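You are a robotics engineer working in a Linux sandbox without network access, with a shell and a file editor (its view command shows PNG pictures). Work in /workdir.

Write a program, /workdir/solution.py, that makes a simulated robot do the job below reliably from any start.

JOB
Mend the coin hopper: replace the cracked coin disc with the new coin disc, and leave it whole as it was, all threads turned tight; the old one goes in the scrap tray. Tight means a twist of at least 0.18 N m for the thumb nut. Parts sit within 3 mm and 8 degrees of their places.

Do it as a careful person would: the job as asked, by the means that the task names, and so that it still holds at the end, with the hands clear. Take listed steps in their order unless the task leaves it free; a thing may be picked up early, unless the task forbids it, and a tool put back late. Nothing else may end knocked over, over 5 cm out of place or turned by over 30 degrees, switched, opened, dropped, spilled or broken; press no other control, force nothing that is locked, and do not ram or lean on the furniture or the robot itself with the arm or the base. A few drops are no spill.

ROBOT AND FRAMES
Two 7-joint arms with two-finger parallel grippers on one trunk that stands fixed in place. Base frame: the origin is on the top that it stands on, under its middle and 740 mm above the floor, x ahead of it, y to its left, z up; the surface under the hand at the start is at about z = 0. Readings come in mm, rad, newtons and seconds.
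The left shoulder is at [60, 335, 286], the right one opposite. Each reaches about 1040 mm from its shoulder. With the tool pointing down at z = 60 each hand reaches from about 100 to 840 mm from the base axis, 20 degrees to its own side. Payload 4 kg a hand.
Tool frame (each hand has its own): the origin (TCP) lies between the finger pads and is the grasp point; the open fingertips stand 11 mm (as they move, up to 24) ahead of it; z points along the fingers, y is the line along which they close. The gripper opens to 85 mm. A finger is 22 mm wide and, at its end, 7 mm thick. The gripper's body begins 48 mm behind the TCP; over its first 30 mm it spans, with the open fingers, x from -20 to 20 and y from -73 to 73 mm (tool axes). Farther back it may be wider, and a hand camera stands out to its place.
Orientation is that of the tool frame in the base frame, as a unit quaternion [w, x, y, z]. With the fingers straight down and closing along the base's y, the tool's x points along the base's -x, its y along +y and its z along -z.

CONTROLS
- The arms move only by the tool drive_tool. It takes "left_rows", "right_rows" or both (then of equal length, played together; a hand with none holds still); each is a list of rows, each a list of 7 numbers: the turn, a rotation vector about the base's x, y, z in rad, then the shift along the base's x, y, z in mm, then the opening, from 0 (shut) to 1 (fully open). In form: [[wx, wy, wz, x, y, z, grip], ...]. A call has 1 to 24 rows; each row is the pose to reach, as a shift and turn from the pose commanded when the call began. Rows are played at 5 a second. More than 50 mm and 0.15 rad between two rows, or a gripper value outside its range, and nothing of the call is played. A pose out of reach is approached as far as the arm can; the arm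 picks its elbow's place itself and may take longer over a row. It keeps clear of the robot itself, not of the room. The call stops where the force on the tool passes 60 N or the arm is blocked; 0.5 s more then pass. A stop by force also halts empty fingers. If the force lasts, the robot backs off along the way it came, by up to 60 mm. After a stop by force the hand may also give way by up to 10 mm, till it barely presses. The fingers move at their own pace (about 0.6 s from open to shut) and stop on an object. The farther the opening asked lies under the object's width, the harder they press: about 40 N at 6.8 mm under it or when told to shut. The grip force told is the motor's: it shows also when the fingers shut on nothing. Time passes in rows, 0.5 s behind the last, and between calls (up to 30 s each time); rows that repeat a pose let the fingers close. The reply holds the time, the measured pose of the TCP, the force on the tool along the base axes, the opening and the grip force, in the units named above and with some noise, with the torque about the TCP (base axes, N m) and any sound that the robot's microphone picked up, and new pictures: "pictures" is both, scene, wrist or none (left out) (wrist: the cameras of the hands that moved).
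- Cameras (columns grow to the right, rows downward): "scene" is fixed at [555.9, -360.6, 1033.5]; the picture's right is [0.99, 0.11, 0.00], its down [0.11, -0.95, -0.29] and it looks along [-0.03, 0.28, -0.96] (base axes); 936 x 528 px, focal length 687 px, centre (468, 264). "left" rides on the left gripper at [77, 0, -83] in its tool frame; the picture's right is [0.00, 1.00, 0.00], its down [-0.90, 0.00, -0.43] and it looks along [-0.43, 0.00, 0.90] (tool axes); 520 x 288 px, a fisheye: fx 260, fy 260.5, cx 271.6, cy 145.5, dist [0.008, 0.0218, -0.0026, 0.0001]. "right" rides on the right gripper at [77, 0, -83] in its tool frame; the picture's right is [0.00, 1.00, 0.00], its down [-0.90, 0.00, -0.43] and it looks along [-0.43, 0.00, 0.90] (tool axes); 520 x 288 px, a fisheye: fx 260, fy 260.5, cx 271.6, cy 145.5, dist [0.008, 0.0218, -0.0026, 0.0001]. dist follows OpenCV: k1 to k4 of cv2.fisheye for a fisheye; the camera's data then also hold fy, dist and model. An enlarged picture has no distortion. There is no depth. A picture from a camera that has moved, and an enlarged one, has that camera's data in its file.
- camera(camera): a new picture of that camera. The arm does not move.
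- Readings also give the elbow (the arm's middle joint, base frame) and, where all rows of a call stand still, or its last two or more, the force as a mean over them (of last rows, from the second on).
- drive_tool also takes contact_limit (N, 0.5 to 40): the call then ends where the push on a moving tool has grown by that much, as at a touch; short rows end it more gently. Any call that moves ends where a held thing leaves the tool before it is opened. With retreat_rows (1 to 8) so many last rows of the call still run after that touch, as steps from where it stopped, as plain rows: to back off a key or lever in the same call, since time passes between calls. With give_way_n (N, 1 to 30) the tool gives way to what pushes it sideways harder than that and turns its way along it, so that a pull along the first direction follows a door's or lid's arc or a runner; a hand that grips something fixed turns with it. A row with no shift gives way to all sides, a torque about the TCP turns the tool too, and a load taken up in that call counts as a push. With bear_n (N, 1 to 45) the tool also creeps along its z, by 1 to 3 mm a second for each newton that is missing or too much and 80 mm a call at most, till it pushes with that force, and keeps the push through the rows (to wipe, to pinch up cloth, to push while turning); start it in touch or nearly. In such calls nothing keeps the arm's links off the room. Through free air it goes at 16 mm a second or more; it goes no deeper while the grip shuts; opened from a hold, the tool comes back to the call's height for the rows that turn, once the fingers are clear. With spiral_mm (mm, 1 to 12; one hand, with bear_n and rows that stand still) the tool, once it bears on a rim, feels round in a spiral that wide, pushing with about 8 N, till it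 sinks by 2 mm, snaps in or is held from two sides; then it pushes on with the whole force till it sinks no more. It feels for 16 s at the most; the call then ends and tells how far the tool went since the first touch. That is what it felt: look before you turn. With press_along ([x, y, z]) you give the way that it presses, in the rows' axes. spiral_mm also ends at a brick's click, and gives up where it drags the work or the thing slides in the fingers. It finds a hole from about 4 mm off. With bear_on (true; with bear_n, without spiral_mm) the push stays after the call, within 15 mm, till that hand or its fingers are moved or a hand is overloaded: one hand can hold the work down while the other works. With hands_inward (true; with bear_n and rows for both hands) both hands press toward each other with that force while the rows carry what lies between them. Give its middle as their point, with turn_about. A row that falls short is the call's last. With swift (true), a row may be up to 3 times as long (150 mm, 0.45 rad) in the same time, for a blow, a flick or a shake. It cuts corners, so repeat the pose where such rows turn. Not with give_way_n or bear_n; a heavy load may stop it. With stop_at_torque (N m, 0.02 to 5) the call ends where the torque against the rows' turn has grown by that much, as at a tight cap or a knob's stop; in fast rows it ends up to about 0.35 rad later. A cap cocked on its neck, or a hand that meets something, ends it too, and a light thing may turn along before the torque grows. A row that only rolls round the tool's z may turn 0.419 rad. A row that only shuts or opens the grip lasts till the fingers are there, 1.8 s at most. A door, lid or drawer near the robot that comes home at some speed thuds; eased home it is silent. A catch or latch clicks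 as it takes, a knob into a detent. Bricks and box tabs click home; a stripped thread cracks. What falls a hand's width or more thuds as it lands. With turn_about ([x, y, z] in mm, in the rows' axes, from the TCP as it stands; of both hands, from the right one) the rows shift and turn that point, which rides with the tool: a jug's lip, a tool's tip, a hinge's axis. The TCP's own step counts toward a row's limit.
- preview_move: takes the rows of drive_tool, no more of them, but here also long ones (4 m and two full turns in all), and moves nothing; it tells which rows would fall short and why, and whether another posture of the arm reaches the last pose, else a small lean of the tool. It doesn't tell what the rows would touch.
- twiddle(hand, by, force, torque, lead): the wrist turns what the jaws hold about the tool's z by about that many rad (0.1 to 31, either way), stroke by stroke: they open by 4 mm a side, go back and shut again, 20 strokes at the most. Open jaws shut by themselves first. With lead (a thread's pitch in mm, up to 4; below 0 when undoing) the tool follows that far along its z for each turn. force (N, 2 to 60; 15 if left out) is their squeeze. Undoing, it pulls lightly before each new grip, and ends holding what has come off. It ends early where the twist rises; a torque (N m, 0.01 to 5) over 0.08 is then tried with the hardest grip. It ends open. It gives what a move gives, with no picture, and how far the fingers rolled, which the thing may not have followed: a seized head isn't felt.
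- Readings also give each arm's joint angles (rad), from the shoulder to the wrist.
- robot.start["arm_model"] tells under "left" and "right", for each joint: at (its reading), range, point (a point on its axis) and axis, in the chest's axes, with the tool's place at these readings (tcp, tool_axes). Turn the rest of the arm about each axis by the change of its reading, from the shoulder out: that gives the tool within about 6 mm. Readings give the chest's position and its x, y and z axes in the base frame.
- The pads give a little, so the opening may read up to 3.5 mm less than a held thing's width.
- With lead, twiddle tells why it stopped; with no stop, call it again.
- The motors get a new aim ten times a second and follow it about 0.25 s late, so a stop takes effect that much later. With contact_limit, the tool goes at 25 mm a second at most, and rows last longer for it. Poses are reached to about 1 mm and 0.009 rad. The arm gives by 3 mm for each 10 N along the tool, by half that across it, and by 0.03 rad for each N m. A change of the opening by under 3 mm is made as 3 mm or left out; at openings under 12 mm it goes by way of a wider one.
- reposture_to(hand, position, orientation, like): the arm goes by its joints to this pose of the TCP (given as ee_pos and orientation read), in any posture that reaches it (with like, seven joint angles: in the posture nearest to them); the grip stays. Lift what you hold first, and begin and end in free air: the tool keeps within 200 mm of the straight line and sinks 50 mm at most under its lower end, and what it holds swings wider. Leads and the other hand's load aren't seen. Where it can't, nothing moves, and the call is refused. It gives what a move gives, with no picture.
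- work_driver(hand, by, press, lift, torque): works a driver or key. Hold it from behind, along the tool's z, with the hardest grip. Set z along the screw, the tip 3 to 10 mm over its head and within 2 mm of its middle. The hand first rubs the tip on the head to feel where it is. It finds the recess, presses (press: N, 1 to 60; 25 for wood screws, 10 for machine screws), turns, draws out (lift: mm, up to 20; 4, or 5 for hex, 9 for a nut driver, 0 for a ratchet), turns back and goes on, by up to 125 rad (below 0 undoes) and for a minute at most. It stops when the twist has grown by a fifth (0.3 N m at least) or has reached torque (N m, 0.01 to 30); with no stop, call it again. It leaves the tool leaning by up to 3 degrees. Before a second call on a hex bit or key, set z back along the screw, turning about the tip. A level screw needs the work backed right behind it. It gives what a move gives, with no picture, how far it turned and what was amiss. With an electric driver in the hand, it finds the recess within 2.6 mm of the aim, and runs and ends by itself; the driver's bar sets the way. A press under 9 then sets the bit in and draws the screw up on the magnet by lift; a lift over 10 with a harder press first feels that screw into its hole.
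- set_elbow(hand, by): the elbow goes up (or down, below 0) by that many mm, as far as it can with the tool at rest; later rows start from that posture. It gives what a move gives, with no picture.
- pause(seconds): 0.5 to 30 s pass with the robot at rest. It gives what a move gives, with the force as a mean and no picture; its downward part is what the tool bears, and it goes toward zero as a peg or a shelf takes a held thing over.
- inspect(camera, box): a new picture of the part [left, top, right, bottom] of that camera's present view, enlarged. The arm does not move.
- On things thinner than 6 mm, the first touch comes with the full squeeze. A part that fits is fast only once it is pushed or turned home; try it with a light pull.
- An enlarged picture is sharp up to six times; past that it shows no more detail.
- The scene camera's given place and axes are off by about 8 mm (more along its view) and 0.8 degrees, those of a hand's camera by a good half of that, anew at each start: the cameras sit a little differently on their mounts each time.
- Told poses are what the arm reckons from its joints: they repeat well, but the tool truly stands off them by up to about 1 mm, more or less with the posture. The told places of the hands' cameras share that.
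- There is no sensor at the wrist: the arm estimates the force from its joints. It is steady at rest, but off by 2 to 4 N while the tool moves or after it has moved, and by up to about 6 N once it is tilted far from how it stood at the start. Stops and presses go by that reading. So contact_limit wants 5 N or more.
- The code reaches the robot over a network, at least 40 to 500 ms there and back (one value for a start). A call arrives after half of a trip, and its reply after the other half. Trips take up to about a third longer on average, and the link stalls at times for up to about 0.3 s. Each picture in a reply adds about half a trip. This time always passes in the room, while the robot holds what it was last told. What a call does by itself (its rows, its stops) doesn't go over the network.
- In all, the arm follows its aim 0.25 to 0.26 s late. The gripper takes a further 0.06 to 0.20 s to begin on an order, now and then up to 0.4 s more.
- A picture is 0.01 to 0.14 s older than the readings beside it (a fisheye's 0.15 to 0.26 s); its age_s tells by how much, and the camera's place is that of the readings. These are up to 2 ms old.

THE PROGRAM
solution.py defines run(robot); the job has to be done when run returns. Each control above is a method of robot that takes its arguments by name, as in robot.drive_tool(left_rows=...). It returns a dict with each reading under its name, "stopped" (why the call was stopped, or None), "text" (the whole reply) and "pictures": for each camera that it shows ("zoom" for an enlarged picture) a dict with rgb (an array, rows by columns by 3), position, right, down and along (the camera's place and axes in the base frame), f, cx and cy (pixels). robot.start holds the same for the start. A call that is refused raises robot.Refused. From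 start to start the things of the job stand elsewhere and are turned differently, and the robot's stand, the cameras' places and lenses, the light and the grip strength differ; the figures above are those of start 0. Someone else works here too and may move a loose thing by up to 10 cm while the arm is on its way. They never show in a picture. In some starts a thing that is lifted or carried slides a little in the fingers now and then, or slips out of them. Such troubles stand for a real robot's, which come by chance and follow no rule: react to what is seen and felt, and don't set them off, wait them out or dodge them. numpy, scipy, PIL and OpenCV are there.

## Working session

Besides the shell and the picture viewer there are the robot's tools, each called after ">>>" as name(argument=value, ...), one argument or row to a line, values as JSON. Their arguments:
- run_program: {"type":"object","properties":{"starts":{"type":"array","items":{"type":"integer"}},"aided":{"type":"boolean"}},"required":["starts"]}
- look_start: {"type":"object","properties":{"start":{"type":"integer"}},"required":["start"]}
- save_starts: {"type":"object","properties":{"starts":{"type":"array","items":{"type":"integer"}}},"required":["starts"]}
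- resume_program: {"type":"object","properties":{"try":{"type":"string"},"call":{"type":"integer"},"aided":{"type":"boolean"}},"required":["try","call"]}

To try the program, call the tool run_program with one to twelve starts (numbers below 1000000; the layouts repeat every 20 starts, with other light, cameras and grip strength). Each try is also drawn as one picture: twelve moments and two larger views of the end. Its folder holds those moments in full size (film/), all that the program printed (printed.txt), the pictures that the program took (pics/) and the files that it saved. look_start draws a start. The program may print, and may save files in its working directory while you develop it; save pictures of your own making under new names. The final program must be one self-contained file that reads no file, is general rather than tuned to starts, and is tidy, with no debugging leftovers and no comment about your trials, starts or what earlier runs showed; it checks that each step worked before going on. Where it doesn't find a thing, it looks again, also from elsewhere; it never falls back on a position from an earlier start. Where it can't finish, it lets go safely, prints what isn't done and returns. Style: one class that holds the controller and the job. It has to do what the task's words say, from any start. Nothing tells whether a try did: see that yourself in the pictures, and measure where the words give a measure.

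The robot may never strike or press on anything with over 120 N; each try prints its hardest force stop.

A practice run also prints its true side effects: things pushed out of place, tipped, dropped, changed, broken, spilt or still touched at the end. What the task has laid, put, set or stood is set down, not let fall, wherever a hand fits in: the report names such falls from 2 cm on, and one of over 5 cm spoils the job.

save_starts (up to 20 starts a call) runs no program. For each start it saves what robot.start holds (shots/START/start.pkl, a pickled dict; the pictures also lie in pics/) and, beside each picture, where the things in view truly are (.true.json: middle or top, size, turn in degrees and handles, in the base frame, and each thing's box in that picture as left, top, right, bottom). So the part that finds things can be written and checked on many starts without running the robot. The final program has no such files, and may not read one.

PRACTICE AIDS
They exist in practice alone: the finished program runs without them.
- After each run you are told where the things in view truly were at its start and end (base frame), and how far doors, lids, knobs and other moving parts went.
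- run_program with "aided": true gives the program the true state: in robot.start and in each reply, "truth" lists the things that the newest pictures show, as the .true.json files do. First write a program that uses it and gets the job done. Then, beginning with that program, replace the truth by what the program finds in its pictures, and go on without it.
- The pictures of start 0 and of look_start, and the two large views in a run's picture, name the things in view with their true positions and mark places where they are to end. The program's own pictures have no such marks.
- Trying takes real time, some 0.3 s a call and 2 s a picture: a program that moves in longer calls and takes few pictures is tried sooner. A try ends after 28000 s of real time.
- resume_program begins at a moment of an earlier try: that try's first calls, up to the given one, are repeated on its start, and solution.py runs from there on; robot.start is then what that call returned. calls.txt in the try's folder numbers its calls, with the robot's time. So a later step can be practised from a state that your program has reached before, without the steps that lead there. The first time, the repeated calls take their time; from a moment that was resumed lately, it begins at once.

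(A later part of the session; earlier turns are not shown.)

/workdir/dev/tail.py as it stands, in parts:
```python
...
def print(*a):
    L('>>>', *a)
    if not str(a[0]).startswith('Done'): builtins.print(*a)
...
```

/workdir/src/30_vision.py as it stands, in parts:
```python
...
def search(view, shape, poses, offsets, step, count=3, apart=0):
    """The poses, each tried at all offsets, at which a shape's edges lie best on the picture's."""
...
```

```bash
cd /workdir; grep -n -E "^>>>|SIGHT|HOLD|CAL|LEAF|TWIST|heard" runs/014_start1/log.txt | cut -c1-200
```

```text
3:   SIGHT hopper share 0.37/0.84 cpu 0.9 NONE
5:   SIGHT hopper share 0.17/0.83 cpu 0.9 NONE
7:   SIGHT hopper share 0.19/0.86 cpu 1.0 NONE
10:   SIGHT hopper share 0.48/0.80 cpu 1.2 NONE
12:   SIGHT hopper share 0.21/0.81 cpu 1.3 NONE
14:   SIGHT hopper share 0.15/0.80 cpu 1.3 NONE
17:   SIGHT hopper share 0.62/0.79 cpu 1.2 [392.9 -14.2   0. ] 0.0 lean 0.0 err [-7.1  5.8  0. ] yaw 0.0 tilt 0
18:   LEAFLET False [np.float64(0.9186991869918699), 0.3554913294797688]
32:   LEAFLET False [np.float64(0.4646153846153846), 0.9393063583815029]
34:   LEAFLET False [np.float64(0.4251012145748988), 0.7138728323699421]
36:   LEAFLET False [np.float64(0.7672413793103449), 0.3352601156069364]
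46:   LEAFLET True [np.float64(0.558282208588957), 0.9421965317919075]
47:>>> Done: find the hopper.
50:   SIGHT new coin disc share 0.50/0.85 cpu 0.2 NONE
52:   SIGHT new coin disc share 0.19/0.85 cpu 0.2 NONE
54:   SIGHT new coin disc share 0.11/0.83 cpu 0.3 NONE
56:   SIGHT scrap tray share 0.54/0.75 cpu 0.1 NONE
58:   SIGHT scrap tray share 0.25/0.74 cpu 0.1 NONE
60:   SIGHT scrap tray share 0.19/0.75 cpu 0.1 NONE
65:   SIGHT hopper share 0.96/0.79 cpu 5.2 [401.5 -17.   -4.1] -0.1 lean 0.1 err [ 1.6  3.2 -4.1] yaw -0.1 tilt 0
69:   SIGHT hopper share 0.94/0.64 cpu 2.3 [404.  -21.4   0.1] -0.1 lean 0.1 err [ 3.8 -1.5  0.1] yaw -0.1 tilt 0
72:   SIGHT hopper share 0.96/0.79 cpu 2.4 [400.1 -20.   -0.2] -0.1 lean 0.1 err [ 0.1 -0.1 -0.2] yaw -0.1 tilt 0
76:   SIGHT hopper share 0.93/0.68 cpu 2.3 [400.  -20.1  -0.1] -0.1 lean 0.0 err [-0.  -0.2 -0.1] yaw -0.1 tilt 0
77:   CAL [ 0.3  5.5 -2. ] [0.1 0.  0.1] [400.  -20.1   0. ] err [-0.  -0.1  0. ] yaw -0.1 tilt 0
78:>>> Done: calibrate the hand camera.
81:   SIGHT new coin disc share 0.86/0.82 cpu 0.4 [567.1  57.4  -0. ] 39.8 lean 0.0 err [ 0.1 -0.6 -0.5] yaw -0.2 tilt 0
84:   SIGHT scrap tray share 0.35/0.75 cpu 0.2 NONE
86:   SIGHT scrap tray share 0.35/0.75 cpu 0.2 NONE
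88:   SIGHT scrap tray share 0.37/0.75 cpu 0.2 NONE
91:   SIGHT scrap tray share 0.57/0.75 cpu 0.1 [719.6 -42.9   0. ] -26.3 lean 0.0 err [-4.4  1.1 -0.5] yaw -0.3 tilt 0
92:>>> Done: find the new disc and the tray.
96:   SIGHT first thumb nut share 0.96/1.00 cpu 0.1 [487.7 -19.7  57. ] -0.1 lean 0.1 err [-0.3  0.3 -1.5] yaw 0.0 tilt 0
147:   HOLD first thumb nut share 0.99/0.97 [-0.6 -0.  34.9] lean 0.2 err [-0.7  0.7 -1. ] yaw -0.0 tilt 0
153:   SIGHT first thumb nut share 0.87/1.00 cpu 0.1 [ 400.6 -170.8    0. ] -56.1 lean 0.0 err [ 0.6  0.2 -0.5] yaw -0.0 tilt 0
154:>>> Done: take off the first thumb nut.
159:   SIGHT second thumb nut share 0.98/1.00 cpu 0.1 [312.1 -19.8  57.2] -0.1 lean 0.1 err [ 0.1  0.2 -1.3] yaw 0.0 tilt 0
214:   HOLD second thumb nut share 1.00/0.97 [-0.1 -0.  34.9] lean 0.7 err [ 0.  -0.3 -1.2] yaw -0.0 tilt 1
221:   SIGHT second thumb nut share 0.87/1.00 cpu 0.1 [ 311.1 -170.4    0. ] -63.8 lean 0.0 err [ 0.1 -0.4 -0.5] yaw -0.0 tilt 0
222:>>> Done: take off the second thumb nut.
226:   SIGHT bowl share 0.81/0.70 cpu 0.3 [400.  -20.1  54. ] -0.2 lean 0.0 err [ 0.  -0.1  0. ] yaw -0.2 tilt 0
233:   HOLD bowl share 0.76/0.61 [-0.  48.3 61. ] lean 0.4 err [ 0.2 -0.4 -0.3] yaw 0.0 tilt 0
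238:   HOLD bowl share 0.80/0.62 [-0.1 48.4 61.2] lean 0.3 err [-0.7  0.3 -0. ] yaw 0.3 tilt 0
244:   SIGHT bowl share 0.76/0.70 cpu 0.7 [ 159.9 -139.2   -0. ] -44.6 lean 0.0 err [-0.1 -0.2 -0. ] yaw -0.6 tilt 0
245:>>> Done: take off the bowl.
248:   SIGHT spindle cap share 0.97/0.80 cpu 0.2 [399.9 -20.2  80. ] -0.1 lean 0.0 err [-0.1 -0.2  0.5] yaw 0.0 tilt 0
255:210 403s l take/lift_off/slide 5  [400.  -19.9 124.8] r0.02 l0.00 sw0.02 e [0.2 0.  0.7] F [-0.5, -0.7, -2.6] Tz -0.05 w 21.6 g 40.8  heard: pop
258:   HOLD spindle cap share 1.00/0.71 [-0.1  0.1 27.1] lean 0.4 err [-0.1  0.4 -0.7] yaw 0.0 tilt 0
262:   HOLD spindle cap share 0.99/0.71 [-0.   0.1 27. ] lean 0.2 err [ 0.1  0.3 -1. ] yaw 0.0 tilt 0
268:   SIGHT spindle cap share 0.95/0.80 cpu 0.2 [370.4 130.    0. ] -23.0 lean 0.0 err [ 0.4  0.  -0.5] yaw -0.0 tilt 0
269:>>> Done: take off the spindle cap.
276:   SIGHT stirrer share 0.89/0.84 cpu 0.2 [400.  -19.9  65. ] -0.2 lean 0.0 err [-0.   0.1  0. ] yaw -0.2 tilt 0
283:   HOLD stirrer share 0.90/0.79 [-0.9  0.1 28.2] lean 0.7 err [-0.5 -0.  -1.4] yaw -0.2 tilt 0
288:   HOLD stirrer share 0.94/0.79 [-0.8  0.1 28.1] lean 0.2 err [-0.1 -0.2 -1.3] yaw 0.2 tilt 1
295:   SIGHT stirrer share 0.86/0.84 cpu 0.3 [190.3   9.4   0. ] -33.4 lean 0.0 err [ 0.3 -0.6  0. ] yaw -0.4 tilt 0
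296:>>> Done: take off the stirrer.
301:   SIGHT cracked coin disc share 0.81/0.72 cpu 0.2 [399.9 -20.1  46. ] -0.2 lean 0.0 err [-0.1 -0.1 -0.5] yaw -0.2 tilt 0
308:   HOLD cracked coin disc share 0.88/0.53 [-4.1  0.  33.7] lean 0.5 err [-0.4 -0.4 -0.4] yaw -0.1 tilt 0
313:   SIGHT scrap tray share 0.86/0.33 cpu 0.3 [721.8 -43.4   0. ] -25.9 lean 0.0 err [-2.2  0.6 -0.5] yaw 0.1 tilt 0
315:   HOLD cracked coin disc share 0.92/0.53 [-4.2 -0.  33.7] lean 0.3 err [-0.2 -0.1 -0.4] yaw -0.4 tilt 0
319:>>> Trouble: the cracked coin disc doesn't come to rest where it should.
324:   HOLD cracked coin disc share 0.93/0.53 [-4.2 -0.  33.7] lean 0.7 err [-0.1 -0.2 -0.1] yaw -0.6 tilt 1
331:   SIGHT cracked coin disc share 0.85/0.72 cpu 0.4 [ 279.2 -290.5   -0. ] -25.5 lean 0.0 err [ 0.2 -0.5 -0.5] yaw -0.5 tilt 0
334:   SIGHT cracked coin disc share 0.78/0.72 cpu 0.4 [ 279.2 -290.4   -0. ] -25.5 lean 0.0 err [ 0.2 -0.4 -0.5] yaw -0.5 tilt 0
346:   SIGHT scrap tray share 1.00/0.30 cpu 0.3 [724.3 -43.7   0. ] -25.8 lean 0.0 err [ 0.3  0.3 -0.5] yaw 0.2 tilt 0
348:   HOLD cracked coin disc share 0.89/0.53 [-4.3  0.1 33.3] lean 0.1 err [ 0.1  0.  -1.1] yaw -0.0 tilt 0
354:   SIGHT cracked coin disc share 0.87/0.73 cpu 0.4 [717.5 -40.2   4. ] 14.4 lean 0.0 err [ 0.5 -0.2 -0.5] yaw -0.6 tilt 0
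355:>>> Done: lay the cracked disc in the scrap tray.
358:   SIGHT new coin disc share 0.90/0.79 cpu 0.4 [567.3  57.7  -0. ] 39.7 lean 0.0 err [ 0.3 -0.3 -0.5] yaw -0.3 tilt 0
369:   HOLD new coin disc share 0.90/0.52 [-0.9  0.1 31.9] lean 0.4 err [ 0.1 -0.2 -1.1] yaw -0.1 tilt 0
379:   SIGHT new coin disc share 0.87/0.78 cpu 0.2 [399.8 -20.2  45. ] -0.3 lean 0.3 err [-0.1 -0.3 -1.5] yaw -0.3 tilt 0
380:>>> Done: fit the new coin disc.
384:   SIGHT stirrer share 0.88/0.84 cpu 0.3 [190.4   9.3   0. ] -33.4 lean 0.0 err [ 0.4 -0.7  0. ] yaw -0.4 tilt 0
393:   HOLD stirrer share 0.93/0.79 [-1.7  0.1 28.3] lean 0.5 err [-0.4 -0.4 -0.6] yaw 0.1 tilt 0
404:   SIGHT stirrer share 0.95/0.84 cpu 0.3 [400.3 -19.8  64.2] 0.1 lean 0.4 err [ 0.4  0.2 -0.8] yaw 0.1 tilt 0
405:>>> Done: fit the stirrer.
411:   SIGHT spindle cap share 0.99/0.80 cpu 0.2 [370.1 130.   -0. ] -23.0 lean 0.0 err [ 0.1 -0.  -0.5] yaw -0.0 tilt 0
419:   HOLD spindle cap share 0.99/0.71 [-0.   0.1 27.6] lean 0.3 err [ 0.1  0.1 -0.7] yaw 0.0 tilt 0
430:354 586s l slide_on/snap_home/slide 7 {'contact_limit': 27} [400.1 -20.1 106.3] r0.02 l0.01 sw-0.09 e [ 0.2  0.1 11.1] F [-3.9, 5.0, 21.1] Tz 0.09 w 21.6 g 40.9  heard: snap
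434:   SIGHT spindle cap share 0.97/0.80 cpu 0.2 [399.9 -20.   79.1] -0.1 lean 0.1 err [-0.1  0.  -0.4] yaw 0.0 tilt 0
435:>>> Done: fit the spindle cap.
439:   SIGHT bowl share 0.73/0.71 cpu 0.8 [ 159.9 -139.2   -0. ] -44.8 lean 0.0 err [-0.1 -0.2 -0. ] yaw -0.8 tilt 0
449:   HOLD bowl share 0.74/0.62 [-0.2 48.3 61.4] lean 0.2 err [-0.1  0.2 -0.7] yaw 0.3 tilt 0
460:   SIGHT bowl share 0.80/0.70 cpu 0.4 [400.4 -20.4  53.8] -0.3 lean 0.2 err [-0.6  0.5 -0.2] yaw -0.3 tilt 0
461:>>> Done: fit the bowl.
465:   SIGHT first thumb nut share 0.97/1.00 cpu 0.1 [ 400.5 -171.2    0. ] -56.1 lean 0.0 err [ 0.5 -0.2 -0.5] yaw -0.0 tilt 0
478:   HOLD first thumb nut share 0.99/0.93 [-1.4  0.1 34.2] lean 0.8 err [ 0.2 -1.  -0.6] yaw -0.0 tilt 1
521:   TWIST 0.0
528:   TWIST 0.0
534:   TWIST 0.09
540:   TWIST -0.03
546:   TWIST -0.03
552:   TWIST -0.09
560:   TWIST -0.11
568:   TWIST 0.09
577:   TWIST 0.37
580:   SIGHT first thumb nut share 0.99/1.00 cpu 0.1 [488.  -19.7  57.1] 0.0 lean 0.1 err [-0.   0.3 -1.4] yaw -0.0 tilt 0
581:>>> Done: fit the first thumb nut.
586:   SIGHT second thumb nut share 0.99/1.00 cpu 0.1 [ 310.7 -170.4    0. ] -63.8 lean 0.0 err [-0.3 -0.4 -0.5] yaw -0.0 tilt 0
596:   HOLD second thumb nut share 1.00/0.93 [-0.5  0.1 34.4] lean 0.6 err [-0.6 -0.2 -0.8] yaw 0.0 tilt 1
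636:   TWIST 0.0
642:   TWIST -0.03
651:   TWIST 0.16
658:   TWIST 0.08
663:   TWIST 0.2
668:   TWIST 0.34
671:   SIGHT second thumb nut share 0.96/1.00 cpu 0.1 [311.7 -19.3  56.4] -0.0 lean 0.1 err [-0.3  0.7 -2.1] yaw -0.0 tilt 0
672:>>> Done: fit the second thumb nut.
674:>>> Done: clear the hands.
675:>>> The hopper is mended.
```

```bash
cd /workdir && grep -n -E "^>>>" runs/014_start0/log.txt | cut -c1-200; sed -n '/Done: lay the cracked/,$p' runs/014_start0/log.txt | head -40 | cut -c1-330
```

```text
12:>>> Done: find the hopper.
43:>>> Done: calibrate the hand camera.
60:>>> Done: find the new disc and the tray.
121:>>> Done: take off the first thumb nut.
175:>>> Done: take off the second thumb nut.
198:>>> Done: take off the bowl.
221:>>> Done: take off the spindle cap.
245:>>> Done: take off the stirrer.
274:>>> Done: lay the cracked disc in the scrap tray.
950:>>> Trouble: the new coin disc slipped out of the fingers.
>>> Done: lay the cracked disc in the scrap tray.
222 423s l take/travel/follow 8  [ 710.  -100.6   78.9] r0.00 l0.39 sw-0.09 e [0.6 0.1 0. ] F [-1.0, 0.1, -0.3] Tz 0.0 w 35.5 g 0.0 
223 inspect {'camera': 'left', 'box': [199, 98, 360, 257]} measure/sight/zoom pic 50
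   SIGHT new coin disc share 0.78/0.69 cpu 0.4 [ 713.6 -103.6   -0. ] 11.3 lean 0.0 err [ 0.6  0.4 -0.5] yaw 0.3 tilt 0
224 426s l take/descend/slide 2  [ 708.7 -101.5   62.9] r0.00 l0.39 sw-0.09 e [-0.3 -1.   1. ] F [-0.1, -0.1, 0.8] Tz -0.05 w 35.5 g 0.2 
225 427s l take/descend/slide 6 {'contact_limit': 8} [ 708.9 -100.1   33. ] r0.00 l0.38 sw-0.09 e [-0.1  0.4 -0.9] F [-0.2, -0.5, 0.6] Tz 0.11 w 35.5 g 0.0 
226 429s l descend/settle/slide 3  [ 709.  -100.3   33.5] r0.00 l0.38 sw-0.08 e [-0.   0.2 -0.4] F [0.4, 0.9, 0.3] Tz -0.07 w 35.5 g 0.1 
227 431s l put_on/take/set_jaws 1  [ 709.  -100.2   33.3] r0.00 l0.38 sw-0.08 e [ 0.   0.1 -0.2] F [0.4, 0.7, 0.4] Tz -0.05 w 24.0 g 40.0 
228 432s l put_on/take/slide 2  [ 709.3 -100.1   58.1] r0.00 l0.38 sw-0.08 e [ 0.3  0.1 -0.2] F [0.2, -0.5, -1.1] Tz -0.01 w 24.0 g 40.1 
229 433s l bring_over/travel/follow 2  [708.8 -99.8 111.2] r0.00 l0.38 sw-0.09 e [-0.5  0.3  1.2] F [0.4, -1.3, -0.5] Tz 0.01 w 24.0 g 39.8 
230 436s l bring_over/travel/follow 9  [ 394.3 -222.2  110.2] r-0.57 l0.38 sw-0.37 e [0.2 0.  0.2] F [-0.5, -1.2, -1.2] Tz 0.0 w 24.0 g 39.7 
231 438s l travel/follow/raise_elbow set_elbow {'by': 300} [ 394.4 -222.2  109.7] r-0.58 l0.38 sw-0.07 e  F [0.8, -0.9, 1.2] Tz -0.08 w 24.0 g 40.1 
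232 440s l bring_over/travel/follow 9  [ 111.3 -179.9  110.5] r-1.15 l0.38 sw-0.29 e [-0.4  0.4  0.5] F [2.5, -0.5, 1.4] Tz -0.27 w 24.0 g 40.0 
233 441s l travel/follow/raise_elbow set_elbow {'by': 300} [ 111.3 -180.1  110.3] r-1.15 l0.38 sw-0.19 e  F [1.2, -1.3, 0.3] Tz -0.11 w 24.0 g 40.1 
234 442s l bring_over/travel/follow 1  [  86.6 -168.2  109.8] r-1.21 l0.38 sw-0.20 e [ 0.9 -0.7 -0.2] F [1.3, -1.2, 0.7] Tz -0.19 w 24.0 g 39.7 
235 444s l bring_over/travel/follow 4  [  85.1 -166.7   58. ] r-1.21 l0.37 sw-0.23 e [-0.6  0.8 -0.3] F [2.6, -0.1, 0.6] Tz -0.03 w 24.0 g 40.0 
236 inspect {'camera': 'left', 'box': [192, 104, 371, 277]} set_down/check_hold/zoom pic 51
   HOLD new coin disc share 0.95/0.53 [-7.6 -0.1 32.9] lean 0.6 err [0.5 0.1 0.1] yaw 0.4 tilt 0
237 445s l set_aside/set_down/slide 2 {'contact_limit': 9} [  85.2 -167.7   42.2] r-1.21 l0.38 sw-0.25 e [ 0.1 -0.6 -0.2] F [-0.5, 1.2, 1.2] Tz 0.04 w 24.0 g 39.9 
238 447s l set_aside/set_down/slide 4 {'contact_limit': 6} [  84.9 -167.2   33.1] r-1.21 l0.38 sw-0.25 e [-0.2 -0.1  3.7] F [0.6, 0.0, 2.6] Tz -0.1 w 24.0 g 40.1 STOP stopped in row 4 (left hand): the force on the tool changed by as much as was asked; the commanded pose now li
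239 448s l set_down/release/set_jaws 1  [  84.9 -167.2   33. ] r-1.21 l0.38 sw-0.25 e [ 0.   0.  -0.1] F [0.6, -0.3, 1.7] Tz -0.09 w 35.5 g 0.1 
240 450s l set_down/release/slide 5  [  84.9 -167.3   78.4] r-1.21 l0.38 sw-0.23 e [ 0.  -0.1  0.4] F [-0.2, -1.0, 0.9] Tz -0.18 w 35.5 g 0.0 
241 inspect {'camera': 'left', 'box': [203, 104, 354, 252]} measure/sight/zoom pic 52
   SIGHT new coin disc share 0.87/0.70 cpu 0.4 [  80.3 -169.3   -0. ] -111.1 lean 0.0 err [ 0.3 -0.3 -0.5] yaw -0.1 tilt 0
242 451s l take/travel/follow 1  [  84.8 -167.5  110.6] r-1.21 l0.38 sw-0.22 e [-0.1 -0.2  0.6] F [2.5, -1.7, 0.5] Tz -0.27 w 35.5 g 0.0 
243 453s l take/travel/follow 6  [  83.4 -135.   109.8] r-0.60 l0.25 sw-0.02 e [ 0.4  0.6 -0.7] F [0.6, -0.5, 1.4] Tz -0.03 w 35.5 g 0.0 
244 455s l take/travel/follow 6  [  80.7 -103.4  110.3] r0.01 l0.11 sw0.15 e [-0.4  0.4 -0.6] F [-0.8, -1.2, 1.2] Tz -0.01 w 35.5 g 0.1 
245 456s l take/travel/follow 1  [ 81.  -98.6 111.3] r0.10 l0.09 sw0.17 e [ 0.3 -0.   0.3] F [-1.7, -0.2, -0.5] Tz -0.03 w 35.5 g 0.0 
246 458s l take/travel/follow 6  [  82.4 -132.6  110.8] r0.71 l0.05 sw0.31 e [ 0.4 -1.2  0.3] F [0.7, -0.3, 0.5] Tz 0.01 w 35.5 g 0.1 
247 459s l travel/follow/raise_elbow set_elbow {'by': 300} [  82.4 -132.1  110.5] r0.71 l0.05 sw0.24 e  F [0.2, 0.0, -0.2] Tz -0.04 w 35.5 g 0.2 
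248 461s l take/travel/follow 6  [  83.4 -164.2  110.6] r1.32 l0.19 sw0.31 e [ 0.3 -0.   0.5] F [1.6, -1.0, 3.3] Tz -0.03 w 35.5 g 0.0 
249 462s l travel/follow/raise_elbow set_elbow {'by': 300} [  82.6 -164.1  110.4] r1.32 l0.19 sw0.23 e  F [0.6, -0.7, 2.6] Tz 0.07 w 35.5 g 0.0 
250 463s l take/travel/follow 1  [  83.1 -170.2  109.5] r1.42 l0.21 sw0.24 e [-0.2 -0.5 -0.5] F [0.2, -0.5, 1.8] Tz 0.02 w 35.5 g 0.0 
251 464s l take/travel/follow 3  [  83.4 -169.4   78.5] r1.42 l0.21 sw0.23 e [0.1 0.3 0.2] F [-0.3, -1.7, 2.8] Tz -0.13 w 35.5 g 0.1 
252 inspect {'camera': 'left', 'box': [189, 39, 372, 200]} measure/sight/zoom pic 53
   SIGHT new coin disc share 0.73/0.82 cpu 0.4 [  80.4 -169.4   -0. ] -111.1 lean 0.0 err [ 0.4 -0.4 -0.5] yaw -0.1 tilt 0
253 466s l take/descend/slide 2  [  83.3 -169.3   61.2] r1.42 l0.21 sw0.23 e [-0.1  0.4 -0.1] F [1.0, -0.7, 2.5] Tz 0.01 w 35.5 g 0.1 
254 467s l take/descend/slide 6 {'contact_limit': 8} [  83.4 -169.5   33.3] r1.42 l0.21 sw0.22 e [0.  0.2 0. ] F [1.6, -0.3, 0.3] Tz -0.04 w 35.5 g 0.0 
255 468s l put_on/take/set_jaws 1  [  83.2 -169.5   33.3] r1.42 l0.21 sw0.22 e [-0.2  0.   0. ] F [1.1, -0.5, 0.1] Tz -0.08 w 24.4 g 39.7 
256 469s l put_on/take/slide 2  [  84.  -170.2   58.5] r1.42 l0.21 sw0.24 e [ 0.8 -0.7  0.2] F [-0.4, 1.1, 2.1] Tz -0.17 w 24.4 g 39.8 
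```

```bash
cd /workdir && head -60 runs/014_start0/log.txt | grep -E "SIGHT|CAL|LEAF|>>>" | cut -c1-200; grep -n HOLD runs/014_start0/log.txt | tail -22 | cut -c1-150 ; sed -n '936,975p' runs/014_start0/log.txt | cut -c1-300
```

```text
   SIGHT hopper share 0.27/0.82 cpu 0.9 NONE
   SIGHT hopper share 0.11/0.82 cpu 0.9 NONE
   SIGHT hopper share 0.15/0.83 cpu 1.0 NONE
   SIGHT hopper share 0.56/0.79 cpu 1.3 [502.5 -16.6   0. ] -0.4 lean 0.0 err [2.5 3.4 0. ] yaw -0.4 tilt 0
   LEAFLET True [np.float64(0.6942148760330579), 0.6994219653179191]
>>> Done: find the hopper.
   SIGHT new coin disc share 0.39/0.85 cpu 0.2 NONE
   SIGHT new coin disc share 0.15/0.85 cpu 0.2 NONE
   SIGHT new coin disc share 0.12/0.83 cpu 0.2 NONE
   SIGHT scrap tray share 0.51/0.75 cpu 0.1 NONE
   SIGHT scrap tray share 0.15/0.75 cpu 0.1 NONE
   SIGHT scrap tray share 0.17/0.75 cpu 0.1 NONE
   SIGHT hopper share 0.98/0.79 cpu 5.2 [500.6 -13.2   0.5] -0.6 lean 0.6 err [-0.3  6.7  0.5] yaw -0.6 tilt 0
   SIGHT hopper share 0.97/0.77 cpu 2.2 [494.5 -22.8   0. ] -0.6 lean 0.2 err [-5.7 -2.8  0. ] yaw -0.6 tilt 0
   SIGHT hopper share 0.95/0.80 cpu 2.3 [501.4 -19.4  -0.2] -0.5 lean 0.2 err [ 1.1  0.7 -0.2] yaw -0.5 tilt 0
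   SIGHT hopper share 0.98/0.77 cpu 2.2 [500.4 -20.2  -0.1] -0.3 lean 0.2 err [ 0.1 -0.1 -0.1] yaw -0.3 tilt 0
   CAL [-7.5 -0.9 -0.1] [ 0.4  0.5 -0.3] [500.5 -19.9   0. ] err [0.5 0.1 0. ] yaw -0.0 tilt 0
>>> Done: calibrate the hand camera.
   SIGHT new coin disc share 0.89/0.83 cpu 0.4 [ 713.9 -103.7   -0. ] 11.3 lean 0.0 err [ 0.9  0.3 -0.5] yaw 0.3 tilt 0
   SIGHT scrap tray share 0.44/0.75 cpu 0.1 NONE
   SIGHT scrap tray share 0.19/0.75 cpu 0.1 NONE
   SIGHT scrap tray share 0.18/0.75 cpu 0.1 NONE
   SIGHT scrap tray share 0.65/0.71 cpu 0.2 [758.1 100.7   0. ] 22.8 lean 0.0 err [ 1.1  0.7 -0.5] yaw -0.2 tilt 0
>>> Done: find the new disc and the tray.
569:   HOLD new coin disc share 0.85/0.53 [ 3.2 -0.  33.5] lean 0.2 err [-0.3  0.   0.1] yaw -0.1 tilt 0
588:   HOLD new coin disc share 0.86/0.54 [ 2.7 -0.1 33.9] lean 0.1 err [-0.6  0.5  0.4] yaw 0.0 tilt 0
607:   HOLD new coin disc share 0.85/0.53 [ 3.  -0.1 33.4] lean 0.1 err [-0.2  0.1  0. ] yaw -0.1 tilt 0
625:   HOLD new coin disc share 0.86/0.53 [ 3.2 -0.1 33.3] lean 0.2 err [-0.  -0.1 -0. ] yaw -0.2 tilt 0
641:   HOLD new coin disc share 0.85/0.53 [ 3.8 -0.1 32.9] lean 0.2 err [ 0.2 -0.   0. ] yaw -0.4 tilt 0
660:   HOLD new coin disc share 0.88/0.54 [ 3.3 -0.1 33.4] lean 0.5 err [-0.5  0.1 -0.4] yaw 0.4 tilt 0
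676:   HOLD new coin disc share 0.84/0.53 [ 3.3 -0.1 33.4] lean 0.1 err [0.2 0.1 0.4] yaw -0.1 tilt 0
694:   HOLD new coin disc share 0.88/0.54 [ 3.1 -0.1 33.1] lean 0.1 err [-0.1 -0.1 -0.2] yaw 0.3 tilt 0
710:   HOLD new coin disc share 0.87/0.53 [ 3.2  0.  33.4] lean 0.2 err [-0.1  0.2 -0.4] yaw -0.3 tilt 0
729:   HOLD new coin disc share 0.88/0.54 [ 3.7 -0.  34.1] lean 0.3 err [0.1 0.1 0.2] yaw -0.0 tilt 0
748:   HOLD new coin disc share 0.84/0.53 [ 2.4 -0.2 32.7] lean 0.1 err [-0.3  0.1 -0.1] yaw -0.0 tilt 0
764:   HOLD new coin disc share 0.83/0.54 [ 3.5 -0.1 33.3] lean 0.0 err [-0.5 -0.2 -0.4] yaw 0.4 tilt 0
782:   HOLD new coin disc share 0.87/0.54 [ 2.4 -0.  33.8] lean 0.1 err [-0.1  0.6 -0.1] yaw 0.1 tilt 0
798:   HOLD new coin disc share 0.87/0.54 [ 3.6 -0.1 33.6] lean 0.1 err [0.1 0.1 0.1] yaw -0.5 tilt 0
814:   HOLD new coin disc share 0.87/0.54 [ 3.2 -0.  33.7] lean 0.1 err [ 0.3  0.4 -0.3] yaw 0.4 tilt 0
830:   HOLD new coin disc share 0.88/0.54 [ 3.3 -0.1 33.7] lean 0.1 err [-0.1 -0.2 -0.2] yaw 0.3 tilt 0
846:   HOLD new coin disc share 0.87/0.54 [ 2.7 -0.2 33.9] lean 0.2 err [-0.1  0.4  0.1] yaw -0.3 tilt 0
864:   HOLD new coin disc share 0.90/0.53 [ 3.7 -0.1 32.6] lean 0.1 err [ 0.1  0.  -0.5] yaw -0.3 tilt 0
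881:   HOLD new coin disc share 0.85/0.54 [ 3.5 -0.1 33.6] lean 0.2 err [-0.6 -0.2 -0.2] yaw 0.0 tilt 0
898:   HOLD new coin disc share 0.84/0.54 [ 4.1 -0.2 33.5] lean 0.2 err [ 0.4 -0.4 -0.7] yaw 0.2 tilt 0
917:   HOLD new coin disc share 0.90/0.54 [ 2.7 -0.1 34.1] lean 0.0 err [-0.   0.6  0.3] yaw 0.2 tilt 0
933:   HOLD new coin disc share 0.86/0.54 [ 3.3 -0.1 33.8] lean 0.1 err [ 0.3  0.4 -0.6] yaw 0.1 tilt 0
772 1069s l set_down/release/set_jaws 1  [  83.7 -170.9   33.5] r1.18 l0.21 sw-0.04 e [ 0.   0.  -0.2] F [1.3, -1.0, 1.4] Tz 0.0 w 36.0 g 0.0 
773 1071s l set_down/release/slide 5  [  83.7 -170.8   78.8] r1.18 l0.21 sw-0.03 e [0.  0.1 0.3] F [-2.4, -0.1, 1.1] Tz -0.1 w 36.0 g 0.1 
774 inspect {'camera': 'left', 'box': [199, 51, 363, 194]} measure/sight/zoom pic 162
   SIGHT new coin disc share 0.83/0.82 cpu 0.3 [  80.6 -169.4   -0. ] -124.5 lean 0.0 err [ 0.6  0.6 -0.5] yaw -0.5 tilt 0
775 1072s l take/travel/follow 3  [  83.7 -170.7   78.7] r1.18 l0.21 sw-0.03 e [ 0.2 -0.3  0.4] F [-2.3, 0.0, 1.4] Tz -0.11 w 36.0 g 0.1 
776 inspect {'camera': 'left', 'box': [190, 41, 371, 200]} measure/sight/zoom pic 163
   SIGHT new coin disc share 0.85/0.82 cpu 0.3 [  80.6 -169.4   -0. ] -124.5 lean 0.0 err [ 0.6  0.6 -0.5] yaw -0.5 tilt 0
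777 1074s l take/descend/slide 2  [  83.3 -170.    60.3] r1.19 l0.21 sw-0.04 e [-0.2  0.4 -1. ] F [0.6, -0.4, 2.1] Tz -0.01 w 36.0 g 0.1 
778 1076s l take/descend/slide 6 {'contact_limit': 8} [  83.4 -170.9   33.7] r1.19 l0.21 sw-0.04 e [-0.1 -0.5  0.4] F [0.9, -1.2, 2.0] Tz 0.17 w 36.0 g 0.0 
779 1077s l descend/settle/slide 3  [  83.4 -170.7   33.9] r1.19 l0.21 sw-0.04 e [-0.1 -0.3  0.6] F [0.2, -0.9, 2.4] Tz 0.07 w 36.0 g 0.1 
780 1078s l descend/settle/slide 3  [  83.2 -169.4   32.7] r1.19 l0.21 sw-0.04 e [-0.3  1.  -0.6] F [0.0, -0.6, 3.2] Tz 0.04 w 36.0 g 0.0 
781 1080s l descend/settle/slide 3  [  83.3 -170.9   32.9] r1.19 l0.21 sw-0.04 e [-0.2 -0.5 -0.4] F [-0.4, 0.7, 2.5] Tz 0.02 w 36.0 g 0.1 
782 1081s l put_on/take/set_jaws 1  [  84.6 -170.8   33. ] r1.18 l0.21 sw-0.04 e [1.3 0.1 0.1] F [0.4, 0.5, 2.2] Tz 0.03 w 24.4 g 39.4 
783 1082s l put_on/take/slide 2  [  83.8 -171.5   58.6] r1.18 l0.21 sw-0.04 e [-0.8 -0.7  0.6] F [1.3, -2.1, 2.2] Tz -0.03 w 0.0 g 32.2 STOP stopped in row 2 (left hand): the held thing left the tool; the commanded pose is now the measured one
>>> Trouble: the new coin disc slipped out of the fingers.
784 1083s l _run_code/recover/set_jaws 1  [  83.8 -171.5   58.4] r1.18 l0.21 sw-0.04 e [ 0.   0.  -0.2] F [1.4, -2.2, 2.2] Tz -0.02 w 34.8 g 0.1 
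785 1085s l _run_code/recover/slide 5  [  84.2 -171.6  118.6] r1.18 l0.21 sw-0.03 e [ 0.4 -0.1  0.2] F [0.8, -0.2, 2.4] Tz -0.05 w 34.8 g 0.1 
Traceback (most recent call last):
  File "solution.py", line 1559, in run
    try: p.job.run()
         ~~~~~~~~~^^
  File "solution.py", line 667, in run
    self.attempt(title, step, arguments)
    ~~~~~~~~~~~~^^^^^^^^^^^^^^^^^^^^^^^^
  File "solution.py", line 679, in attempt
    step(*arguments)
    ~~~~^^^^^^^^^^^^
  File "solution.py", line 785, in put_on
    if self.take(part, [arm], (0,), [] if part.kind == "nut" else seats) is None:
       ~~~~~~~~~^^^^^^^^^^^^^^^^^^^^^^^^^^^^^^^^^^^^^^^^^^^^^^^^^^^^^^^^
  File "solution.py", line 973, in take
    arm, grip = self.choose_grip(part, arms, tilts, places)
                ~~~~~~~~~~~~~~~~^^^^^^^^^^^^^^^^^^^^^^^^^^^
  File "solution.py", line 1019, in choose_grip
    costs = self.dip_costs(arm, part.pose @ grips, part.opening, skip, max(HOVER, lift))
                                ~~~~~~~~~~^~~~~~~
ValueError: matmul: Input operand 0 does not have enough dimensions (has 0, gufunc core with signature (n?,k),(k,m?)->(n?,m?) requires 1)
```

```bash
cd /workdir && sed -n '93,154p' runs/014_start1/log.txt | cut -c1-215 | sed 's/take_off\///; s/unscrew\///'; python3 - <<'EOF'
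import re,numpy as np
np.set_printoptions(precision=1,suppress=True,linewidth=200)
for run in ('014_start1','014_start0'):
    c=np.zeros(3); out=[];n=0
    for l in open(f'/workdir/runs/{run}/log.txt'):
        m=re.search(r' e \[([^\]]*)\]',l)
        if 'STOP' in l or 'set_elbow' in l:
            if n>14: out.append((n,c.copy()))
            c[:]=0;n=0
        elif m: c+=np.array(m.group(1).split(),float);n+=1
    print(run,*out)
EOF
```

```text
62 112s l reach_for_nut/travel/follow 12  [478.8 -20.7 145.6] r-0.37 l0.00 sw0.07 e [ 0.5 -0.1 -0.8] F [-0.7, -0.9, -0.2] Tz -0.01 w 34.8 g 0.0 
63 114s l reach_for_nut/travel/follow 5  [487.2 -20.5 136.9] r-0.00 l0.01 sw0.13 e [-0.8 -0.2  0.4] F [-0.2, -1.0, 1.2] Tz 0.01 w 34.8 g 0.0 
64 inspect {'camera': 'left', 'box': [237, 116, 302, 175]} measure/sight/zoom pic 34
   SIGHT first thumb nut share 0.96/1.00 cpu 0.1 [487.7 -19.7  57. ] -0.1 lean 0.1 err [-0.3  0.3 -1.5] yaw 0.0 tilt 0
65 115s l reach_for_nut/descend/slide 2  [487.5 -19.  119.5] r0.00 l0.00 sw0.13 e [-0.2  0.7  0. ] F [-0.6, 0.3, -0.5] Tz 0.05 w 34.8 g 0.0 
66 117s l reach_for_nut/descend/slide 6 {'contact_limit': 8} [488.2 -19.3  91.6] r0.00 l0.00 sw0.13 e [0.5 0.4 0.1] F [-0.9, 0.0, 0.8] Tz 0.09 w 34.8 g 0.0 
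67 118s l descend/settle/slide 3  [487.5 -20.5  91.3] r-0.00 l0.00 sw0.13 e [-0.2 -0.8 -0.2] F [-0.8, -0.4, -0.6] Tz 0.05 w 34.8 g 0.0 
68 119s l descend/settle/slide 3  [488.  -19.7  92.3] r0.00 l0.01 sw0.13 e [0.3 0.  0.8] F [-1.6, -0.5, -1.0] Tz -0.05 w 34.8 g 0.1 
69 120s l descend/settle/slide 3  [487.  -19.7  91. ] r0.00 l0.01 sw0.13 e [-0.7  0.  -0.5] F [-1.2, -0.3, -0.5] Tz 0.1 w 34.8 g 0.0 
70 122s l swing_back/stroke 7  [487.5 -20.   91.2] r-1.60 l0.01 sw-0.79 e [ 0.5 -0.3  0.2] F [0.4, -0.5, -0.3] Tz 0.06 w 34.8 g 0.1 
71 126s l stroke 10  [487.9 -20.2  91.1] r1.59 l0.01 sw1.08 e [ 0.4 -0.2 -0.6] F [-1.0, -0.5, 0.9] Tz 0.12 w 27.5 g 41.1 
72 129s l swing_back/stroke 10  [487.8 -19.8  91.3] r-1.59 l0.01 sw-0.79 e [-0.1  0.4  0.2] F [-1.2, -1.0, -1.1] Tz 0.06 w 34.8 g 0.1 
73 130s l swing_back/settle/slide 3  [487.7 -19.5  92.3] r-1.60 l0.00 sw-0.80 e [-0.   0.2  0.3] F [-1.3, -0.1, -1.2] Tz -0.01 w 34.8 g 0.0 
74 134s l stroke 10  [487.6 -20.   92.7] r1.60 l0.01 sw1.09 e [-0.1 -0.5 -0.1] F [3.0, -0.7, 0.3] Tz -0.13 w 27.5 g 40.9 
75 137s l swing_back/stroke 10  [487.3 -19.2  92.5] r-1.61 l0.01 sw-0.80 e [-0.3  0.8 -0.2] F [-0.9, 0.1, -0.5] Tz -0.12 w 35.1 g 0.0 
76 138s l swing_back/settle/slide 3  [487.8 -20.   92.7] r-1.60 l0.00 sw-0.80 e [ 0.1 -0.3  0.2] F [-0.4, 0.3, 0.0] Tz -0.08 w 35.1 g 0.0 
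77 142s l stroke 10  [488.  -19.9  93.1] r1.60 l0.00 sw1.09 e [ 0.2  0.1 -0.1] F [0.0, 1.4, 0.1] Tz -0.04 w 26.7 g 41.3 
78 145s l swing_back/stroke 11  [488.3 -19.7  92.7] r-1.60 l0.01 sw-0.98 e [ 0.3  0.2 -0.4] F [-1.1, -0.7, 0.6] Tz 0.02 w 34.8 g 0.1 
79 149s l stroke 10  [487.7 -20.2  93.9] r1.61 l0.00 sw0.91 e [-0.6 -0.5  0.7] F [1.6, 0.5, -0.6] Tz -0.09 w 26.7 g 40.3 
80 152s l swing_back/stroke 11  [488.2 -19.7  94. ] r-1.61 l0.00 sw-0.69 e [0.5 0.5 0.1] F [-1.0, -0.9, -0.4] Tz -0.06 w 34.8 g 0.2 
81 156s l stroke 10  [487.9 -20.3  94.5] r1.60 l0.00 sw0.75 e [-0.3 -0.6 -0. ] F [-0.2, -0.1, -0.5] Tz 0.0 w 26.5 g 40.6 
82 159s l swing_back/stroke 10  [488.  -19.6  94.1] r-1.60 l0.01 sw-1.12 e [ 0.1  0.7 -0.4] F [-1.3, -0.2, -0.1] Tz 0.04 w 34.8 g 0.1 
83 163s l stroke 10  [487.8 -20.3  94.6] r1.60 l0.00 sw0.75 e [-0.2 -0.7 -0. ] F [-0.1, 0.9, -1.1] Tz -0.05 w 26.7 g 40.9 
84 166s l swing_back/stroke 10  [488.1 -19.   95.2] r-1.60 l0.00 sw-1.13 e [0.3 1.3 0.6] F [-2.1, -0.9, -0.8] Tz -0.04 w 34.8 g 0.1 
85 168s l swing_back/settle/slide 3  [487.6 -21.3  93.6] r-1.60 l0.00 sw-1.13 e [-0.1 -1.6 -1. ] F [-1.7, -0.5, -0.2] Tz 0.02 w 34.8 g 0.0 
86 169s l swing_back/settle/slide 3  [488.  -19.2  95. ] r-1.60 l0.00 sw-1.12 e [0.3 0.5 0.4] F [-1.5, -1.2, 0.0] Tz -0.14 w 34.8 g 0.0 
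87 170s l swing_back/settle/slide 3  [487.4 -20.   94.8] r-1.60 l0.00 sw-1.12 e [-0.3 -0.3  0.2] F [-1.4, -1.0, -0.1] Tz -0.15 w 34.8 g 0.0 
88 173s l stroke 10  [488.1 -19.8  95.2] r1.60 l0.00 sw0.76 e [ 0.7  0.2 -0.1] F [1.9, -0.4, -0.1] Tz 0.06 w 26.7 g 41.2 
89 177s l swing_back/stroke 11  [487.1 -19.8  95.7] r-1.60 l0.01 sw-0.84 e [-1.   0.   0.5] F [-1.0, -0.4, -0.1] Tz -0.11 w 34.8 g 0.1 
90 178s l swing_back/settle/slide 3  [487.4 -19.   94.3] r-1.60 l0.00 sw-0.84 e [-0.3  0.7 -0.8] F [-0.7, -0.6, -0.4] Tz -0.16 w 34.8 g 0.1 
91 179s l swing_back/settle/slide 3  [487.8 -20.5  95.7] r-1.60 l0.01 sw-0.84 e [ 0.1 -0.8  0.6] F [-1.0, -0.3, -0.3] Tz -0.03 w 34.8 g 0.1 
92 181s l swing_back/settle/slide 3  [487.9 -19.8  95.3] r-1.60 l0.01 sw-0.84 e [ 0.2 -0.1  0.2] F [-1.2, -0.5, -0.8] Tz -0.06 w 34.8 g 0.0 
93 184s l stroke 10  [487.8 -20.3  95.7] r1.60 l0.00 sw1.04 e [-0.1 -0.5 -0.1] F [-3.1, -0.4, -1.1] Tz -0.11 w 26.5 g 40.6 
94 187s l swing_back/stroke 10  [488.6 -18.9  95.1] r-1.60 l0.01 sw-0.84 e [ 0.8  1.4 -0.6] F [-0.9, -1.0, -0.2] Tz 0.04 w 34.8 g 0.0 
95 189s l swing_back/settle/slide 3  [487.5 -20.3  95.8] r-1.60 l0.00 sw-0.84 e [-0.2 -0.6  0.2] F [-1.4, -0.4, 0.3] Tz 0.02 w 34.8 g 0.0 
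96 192s l stroke 10  [488.2 -19.6  96.7] r1.60 l0.01 sw1.04 e [0.7 0.7 0.4] F [0.9, 1.7, 0.5] Tz -0.01 w 26.7 g 40.9 
97 196s l swing_back/stroke 11  [487.6 -19.8  95.9] r-1.60 l0.00 sw-1.02 e [-0.6 -0.2 -0.8] F [-0.9, 0.2, -0.1] Tz 0.0 w 34.8 g 0.1 
98 199s l stroke 10  [488.5 -19.3  96.9] r1.60 l0.00 sw0.85 e [0.9 0.5 0.5] F [0.0, 2.0, -0.5] Tz -0.02 w 26.7 g 40.5 
99 203s l swing_back/stroke 11  [487.4 -20.4  96.6] r-1.60 l0.00 sw-0.80 e [-1.1 -1.1 -0.3] F [-1.2, -0.5, -1.5] Tz 0.04 w 34.8 g 0.1 
100 204s l swing_back/settle/slide 3  [487.  -19.6  96.8] r-1.60 l0.00 sw-0.79 e [-0.7  0.1  0.2] F [-0.9, -1.0, -1.3] Tz 0.06 w 34.8 g 0.1 
101 205s l swing_back/settle/slide 3  [488.3 -19.3  96.6] r-1.60 l0.00 sw-0.80 e [0.6 0.4 0. ] F [-0.8, -0.7, -1.8] Tz 0.03 w 34.8 g 0.1 
102 206s l swing_back/settle/slide 3  [487.8 -20.4  96.8] r-1.59 l0.00 sw-0.79 e [ 0.1 -0.7  0.2] F [-0.2, -0.4, -2.0] Tz 0.12 w 34.8 g 0.1 
103 210s l stroke 10  [488.2 -19.9  97.2] r1.61 l0.01 sw1.09 e [ 0.4  0.5 -0.1] F [1.1, 1.3, 0.3] Tz -0.03 w 26.7 g 41.5 
104 213s l swing_back/stroke 11  [487.9 -19.9  96.5] r-1.60 l0.00 sw-0.98 e [-0.3  0.  -0.7] F [0.7, -0.7, 0.2] Tz -0.15 w 34.8 g 0.1 
105 216s l stroke 10  [487.7 -20.3  98.1] r1.60 l0.01 sw0.90 e [-0.2 -0.4  1.1] F [0.7, 0.1, -0.9] Tz 0.12 w 26.7 g 40.8 
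106 218s l holds_fast/slide 3 {'contact_limit': 9} [487.5 -20.5 104.9] r1.60 l0.00 sw0.90 e [-0.2 -0.2 -0.2] F [-0.4, -0.3, -0.9] Tz -0.07 w 26.7 g 41.1 
107 218s l slide 1  [487.  -20.4 118.9] r1.60 l0.00 sw0.90 e [-0.5  0.1  0. ] F [0.0, -1.4, -1.8] Tz -0.08 w 26.7 g 40.2 
108 221s l bring_over/travel/follow 6  [ 498.6 -115.2  118.5] r1.00 l0.01 sw0.82 e [ 1.5  0.7 -1.2] F [1.5, 0.6, -1.0] Tz -0.07 w 26.7 g 40.8 
109 223s l travel/follow/raise_elbow set_elbow {'by': 300} [ 497.6 -115.5  119.5] r1.00 l0.00 sw0.10 e  F [0.5, 0.1, -1.2] Tz 0.06 w 26.7 g 40.9 
110 224s l bring_over/travel/follow 2  [ 496.7 -149.2  119.3] r0.80 l0.01 sw0.06 e [-0.3 -0.1 -0.6] F [-1.0, -1.2, -1.1] Tz 0.02 w 26.7 g 40.6 
111 226s l bring_over/travel/follow 6  [ 424.1 -166.3  119.5] r0.20 l0.00 sw-0.07 e [0.3 0.2 0.3] F [-0.2, -0.6, -2.7] Tz 0.1 w 26.7 g 40.9 
112 227s l bring_over/travel/follow 2  [ 399.3 -170.   119.7] r-0.00 l0.00 sw-0.12 e [-0.3  0.1  0.8] F [-0.3, -0.2, -1.4] Tz -0.05 w 26.7 g 40.7 
113 228s l bring_over/travel/follow 4  [ 399.9 -170.    57.4] r0.00 l0.01 sw-0.12 e [ 0.3  0.1 -1.1] F [-0.7, -1.6, -1.5] Tz 0.02 w 26.7 g 40.7 
114 inspect {'camera': 'left', 'box': [229, 153, 310, 221]} set_down/check_hold/zoom pic 35
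   HOLD first thumb nut share 0.99/0.97 [-0.6 -0.  34.9] lean 0.2 err [-0.7  0.7 -1. ] yaw -0.0 tilt 0
115 230s l set_aside/set_down/slide 2 {'contact_limit': 9} [ 400.1 -170.7   44.4] r0.00 l0.01 sw-0.12 e [-0.2  0.1  0.5] F [-0.3, -0.7, -1.1] Tz -0.02 w 26.7 g 40.9 
116 232s l set_aside/set_down/slide 4 {'contact_limit': 6} [ 400.8 -171.3   33.9] r0.00 l0.01 sw-0.12 e [ 0.5 -0.5  3. ] F [-0.4, -0.8, 0.5] Tz 0.14 w 26.7 g 40.3 STOP stopped in row 4 (left hand): the force on the 
117 232s l set_down/release/set_jaws 1  [ 400.7 -171.3   33.9] r0.00 l0.01 sw-0.11 e [-0.1  0.   0. ] F [-0.3, -1.0, 0.2] Tz 0.14 w 34.8 g 0.1 
118 234s l set_down/release/slide 5  [ 400.  -171.    78.6] r0.00 l0.01 sw-0.12 e [-0.7  0.3 -0.3] F [-1.0, -0.9, -1.1] Tz -0.18 w 34.8 g 0.1 
119 inspect {'camera': 'left', 'box': [230, 111, 306, 181]} measure/sight/zoom pic 36
   SIGHT first thumb nut share 0.87/1.00 cpu 0.1 [ 400.6 -170.8    0. ] -56.1 lean 0.0 err [ 0.6  0.2 -0.5] yaw -0.0 tilt 0
>>> Done: take off the first thumb nut.
014_start1 (46, array([ 0.9,  0.4, -1.1])) (47, array([-1.2, -0.7,  0. ])) (17, array([-0.1, -0.4,  2.1])) (21, array([ 0.2, -0.6,  2.9])) (54, array([-0.9,  0.4,  0.1])) (44, array([-1.8, -1.8, -3.6])) (77, array([ 1.6,  2.2, -0.5]))
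014_start0 (44, array([ 0.6,  0. , -0.4])) (42, array([0.1, 0.9, 0.6])) (17, array([ 0.1,  0.6, -0.5]))
```

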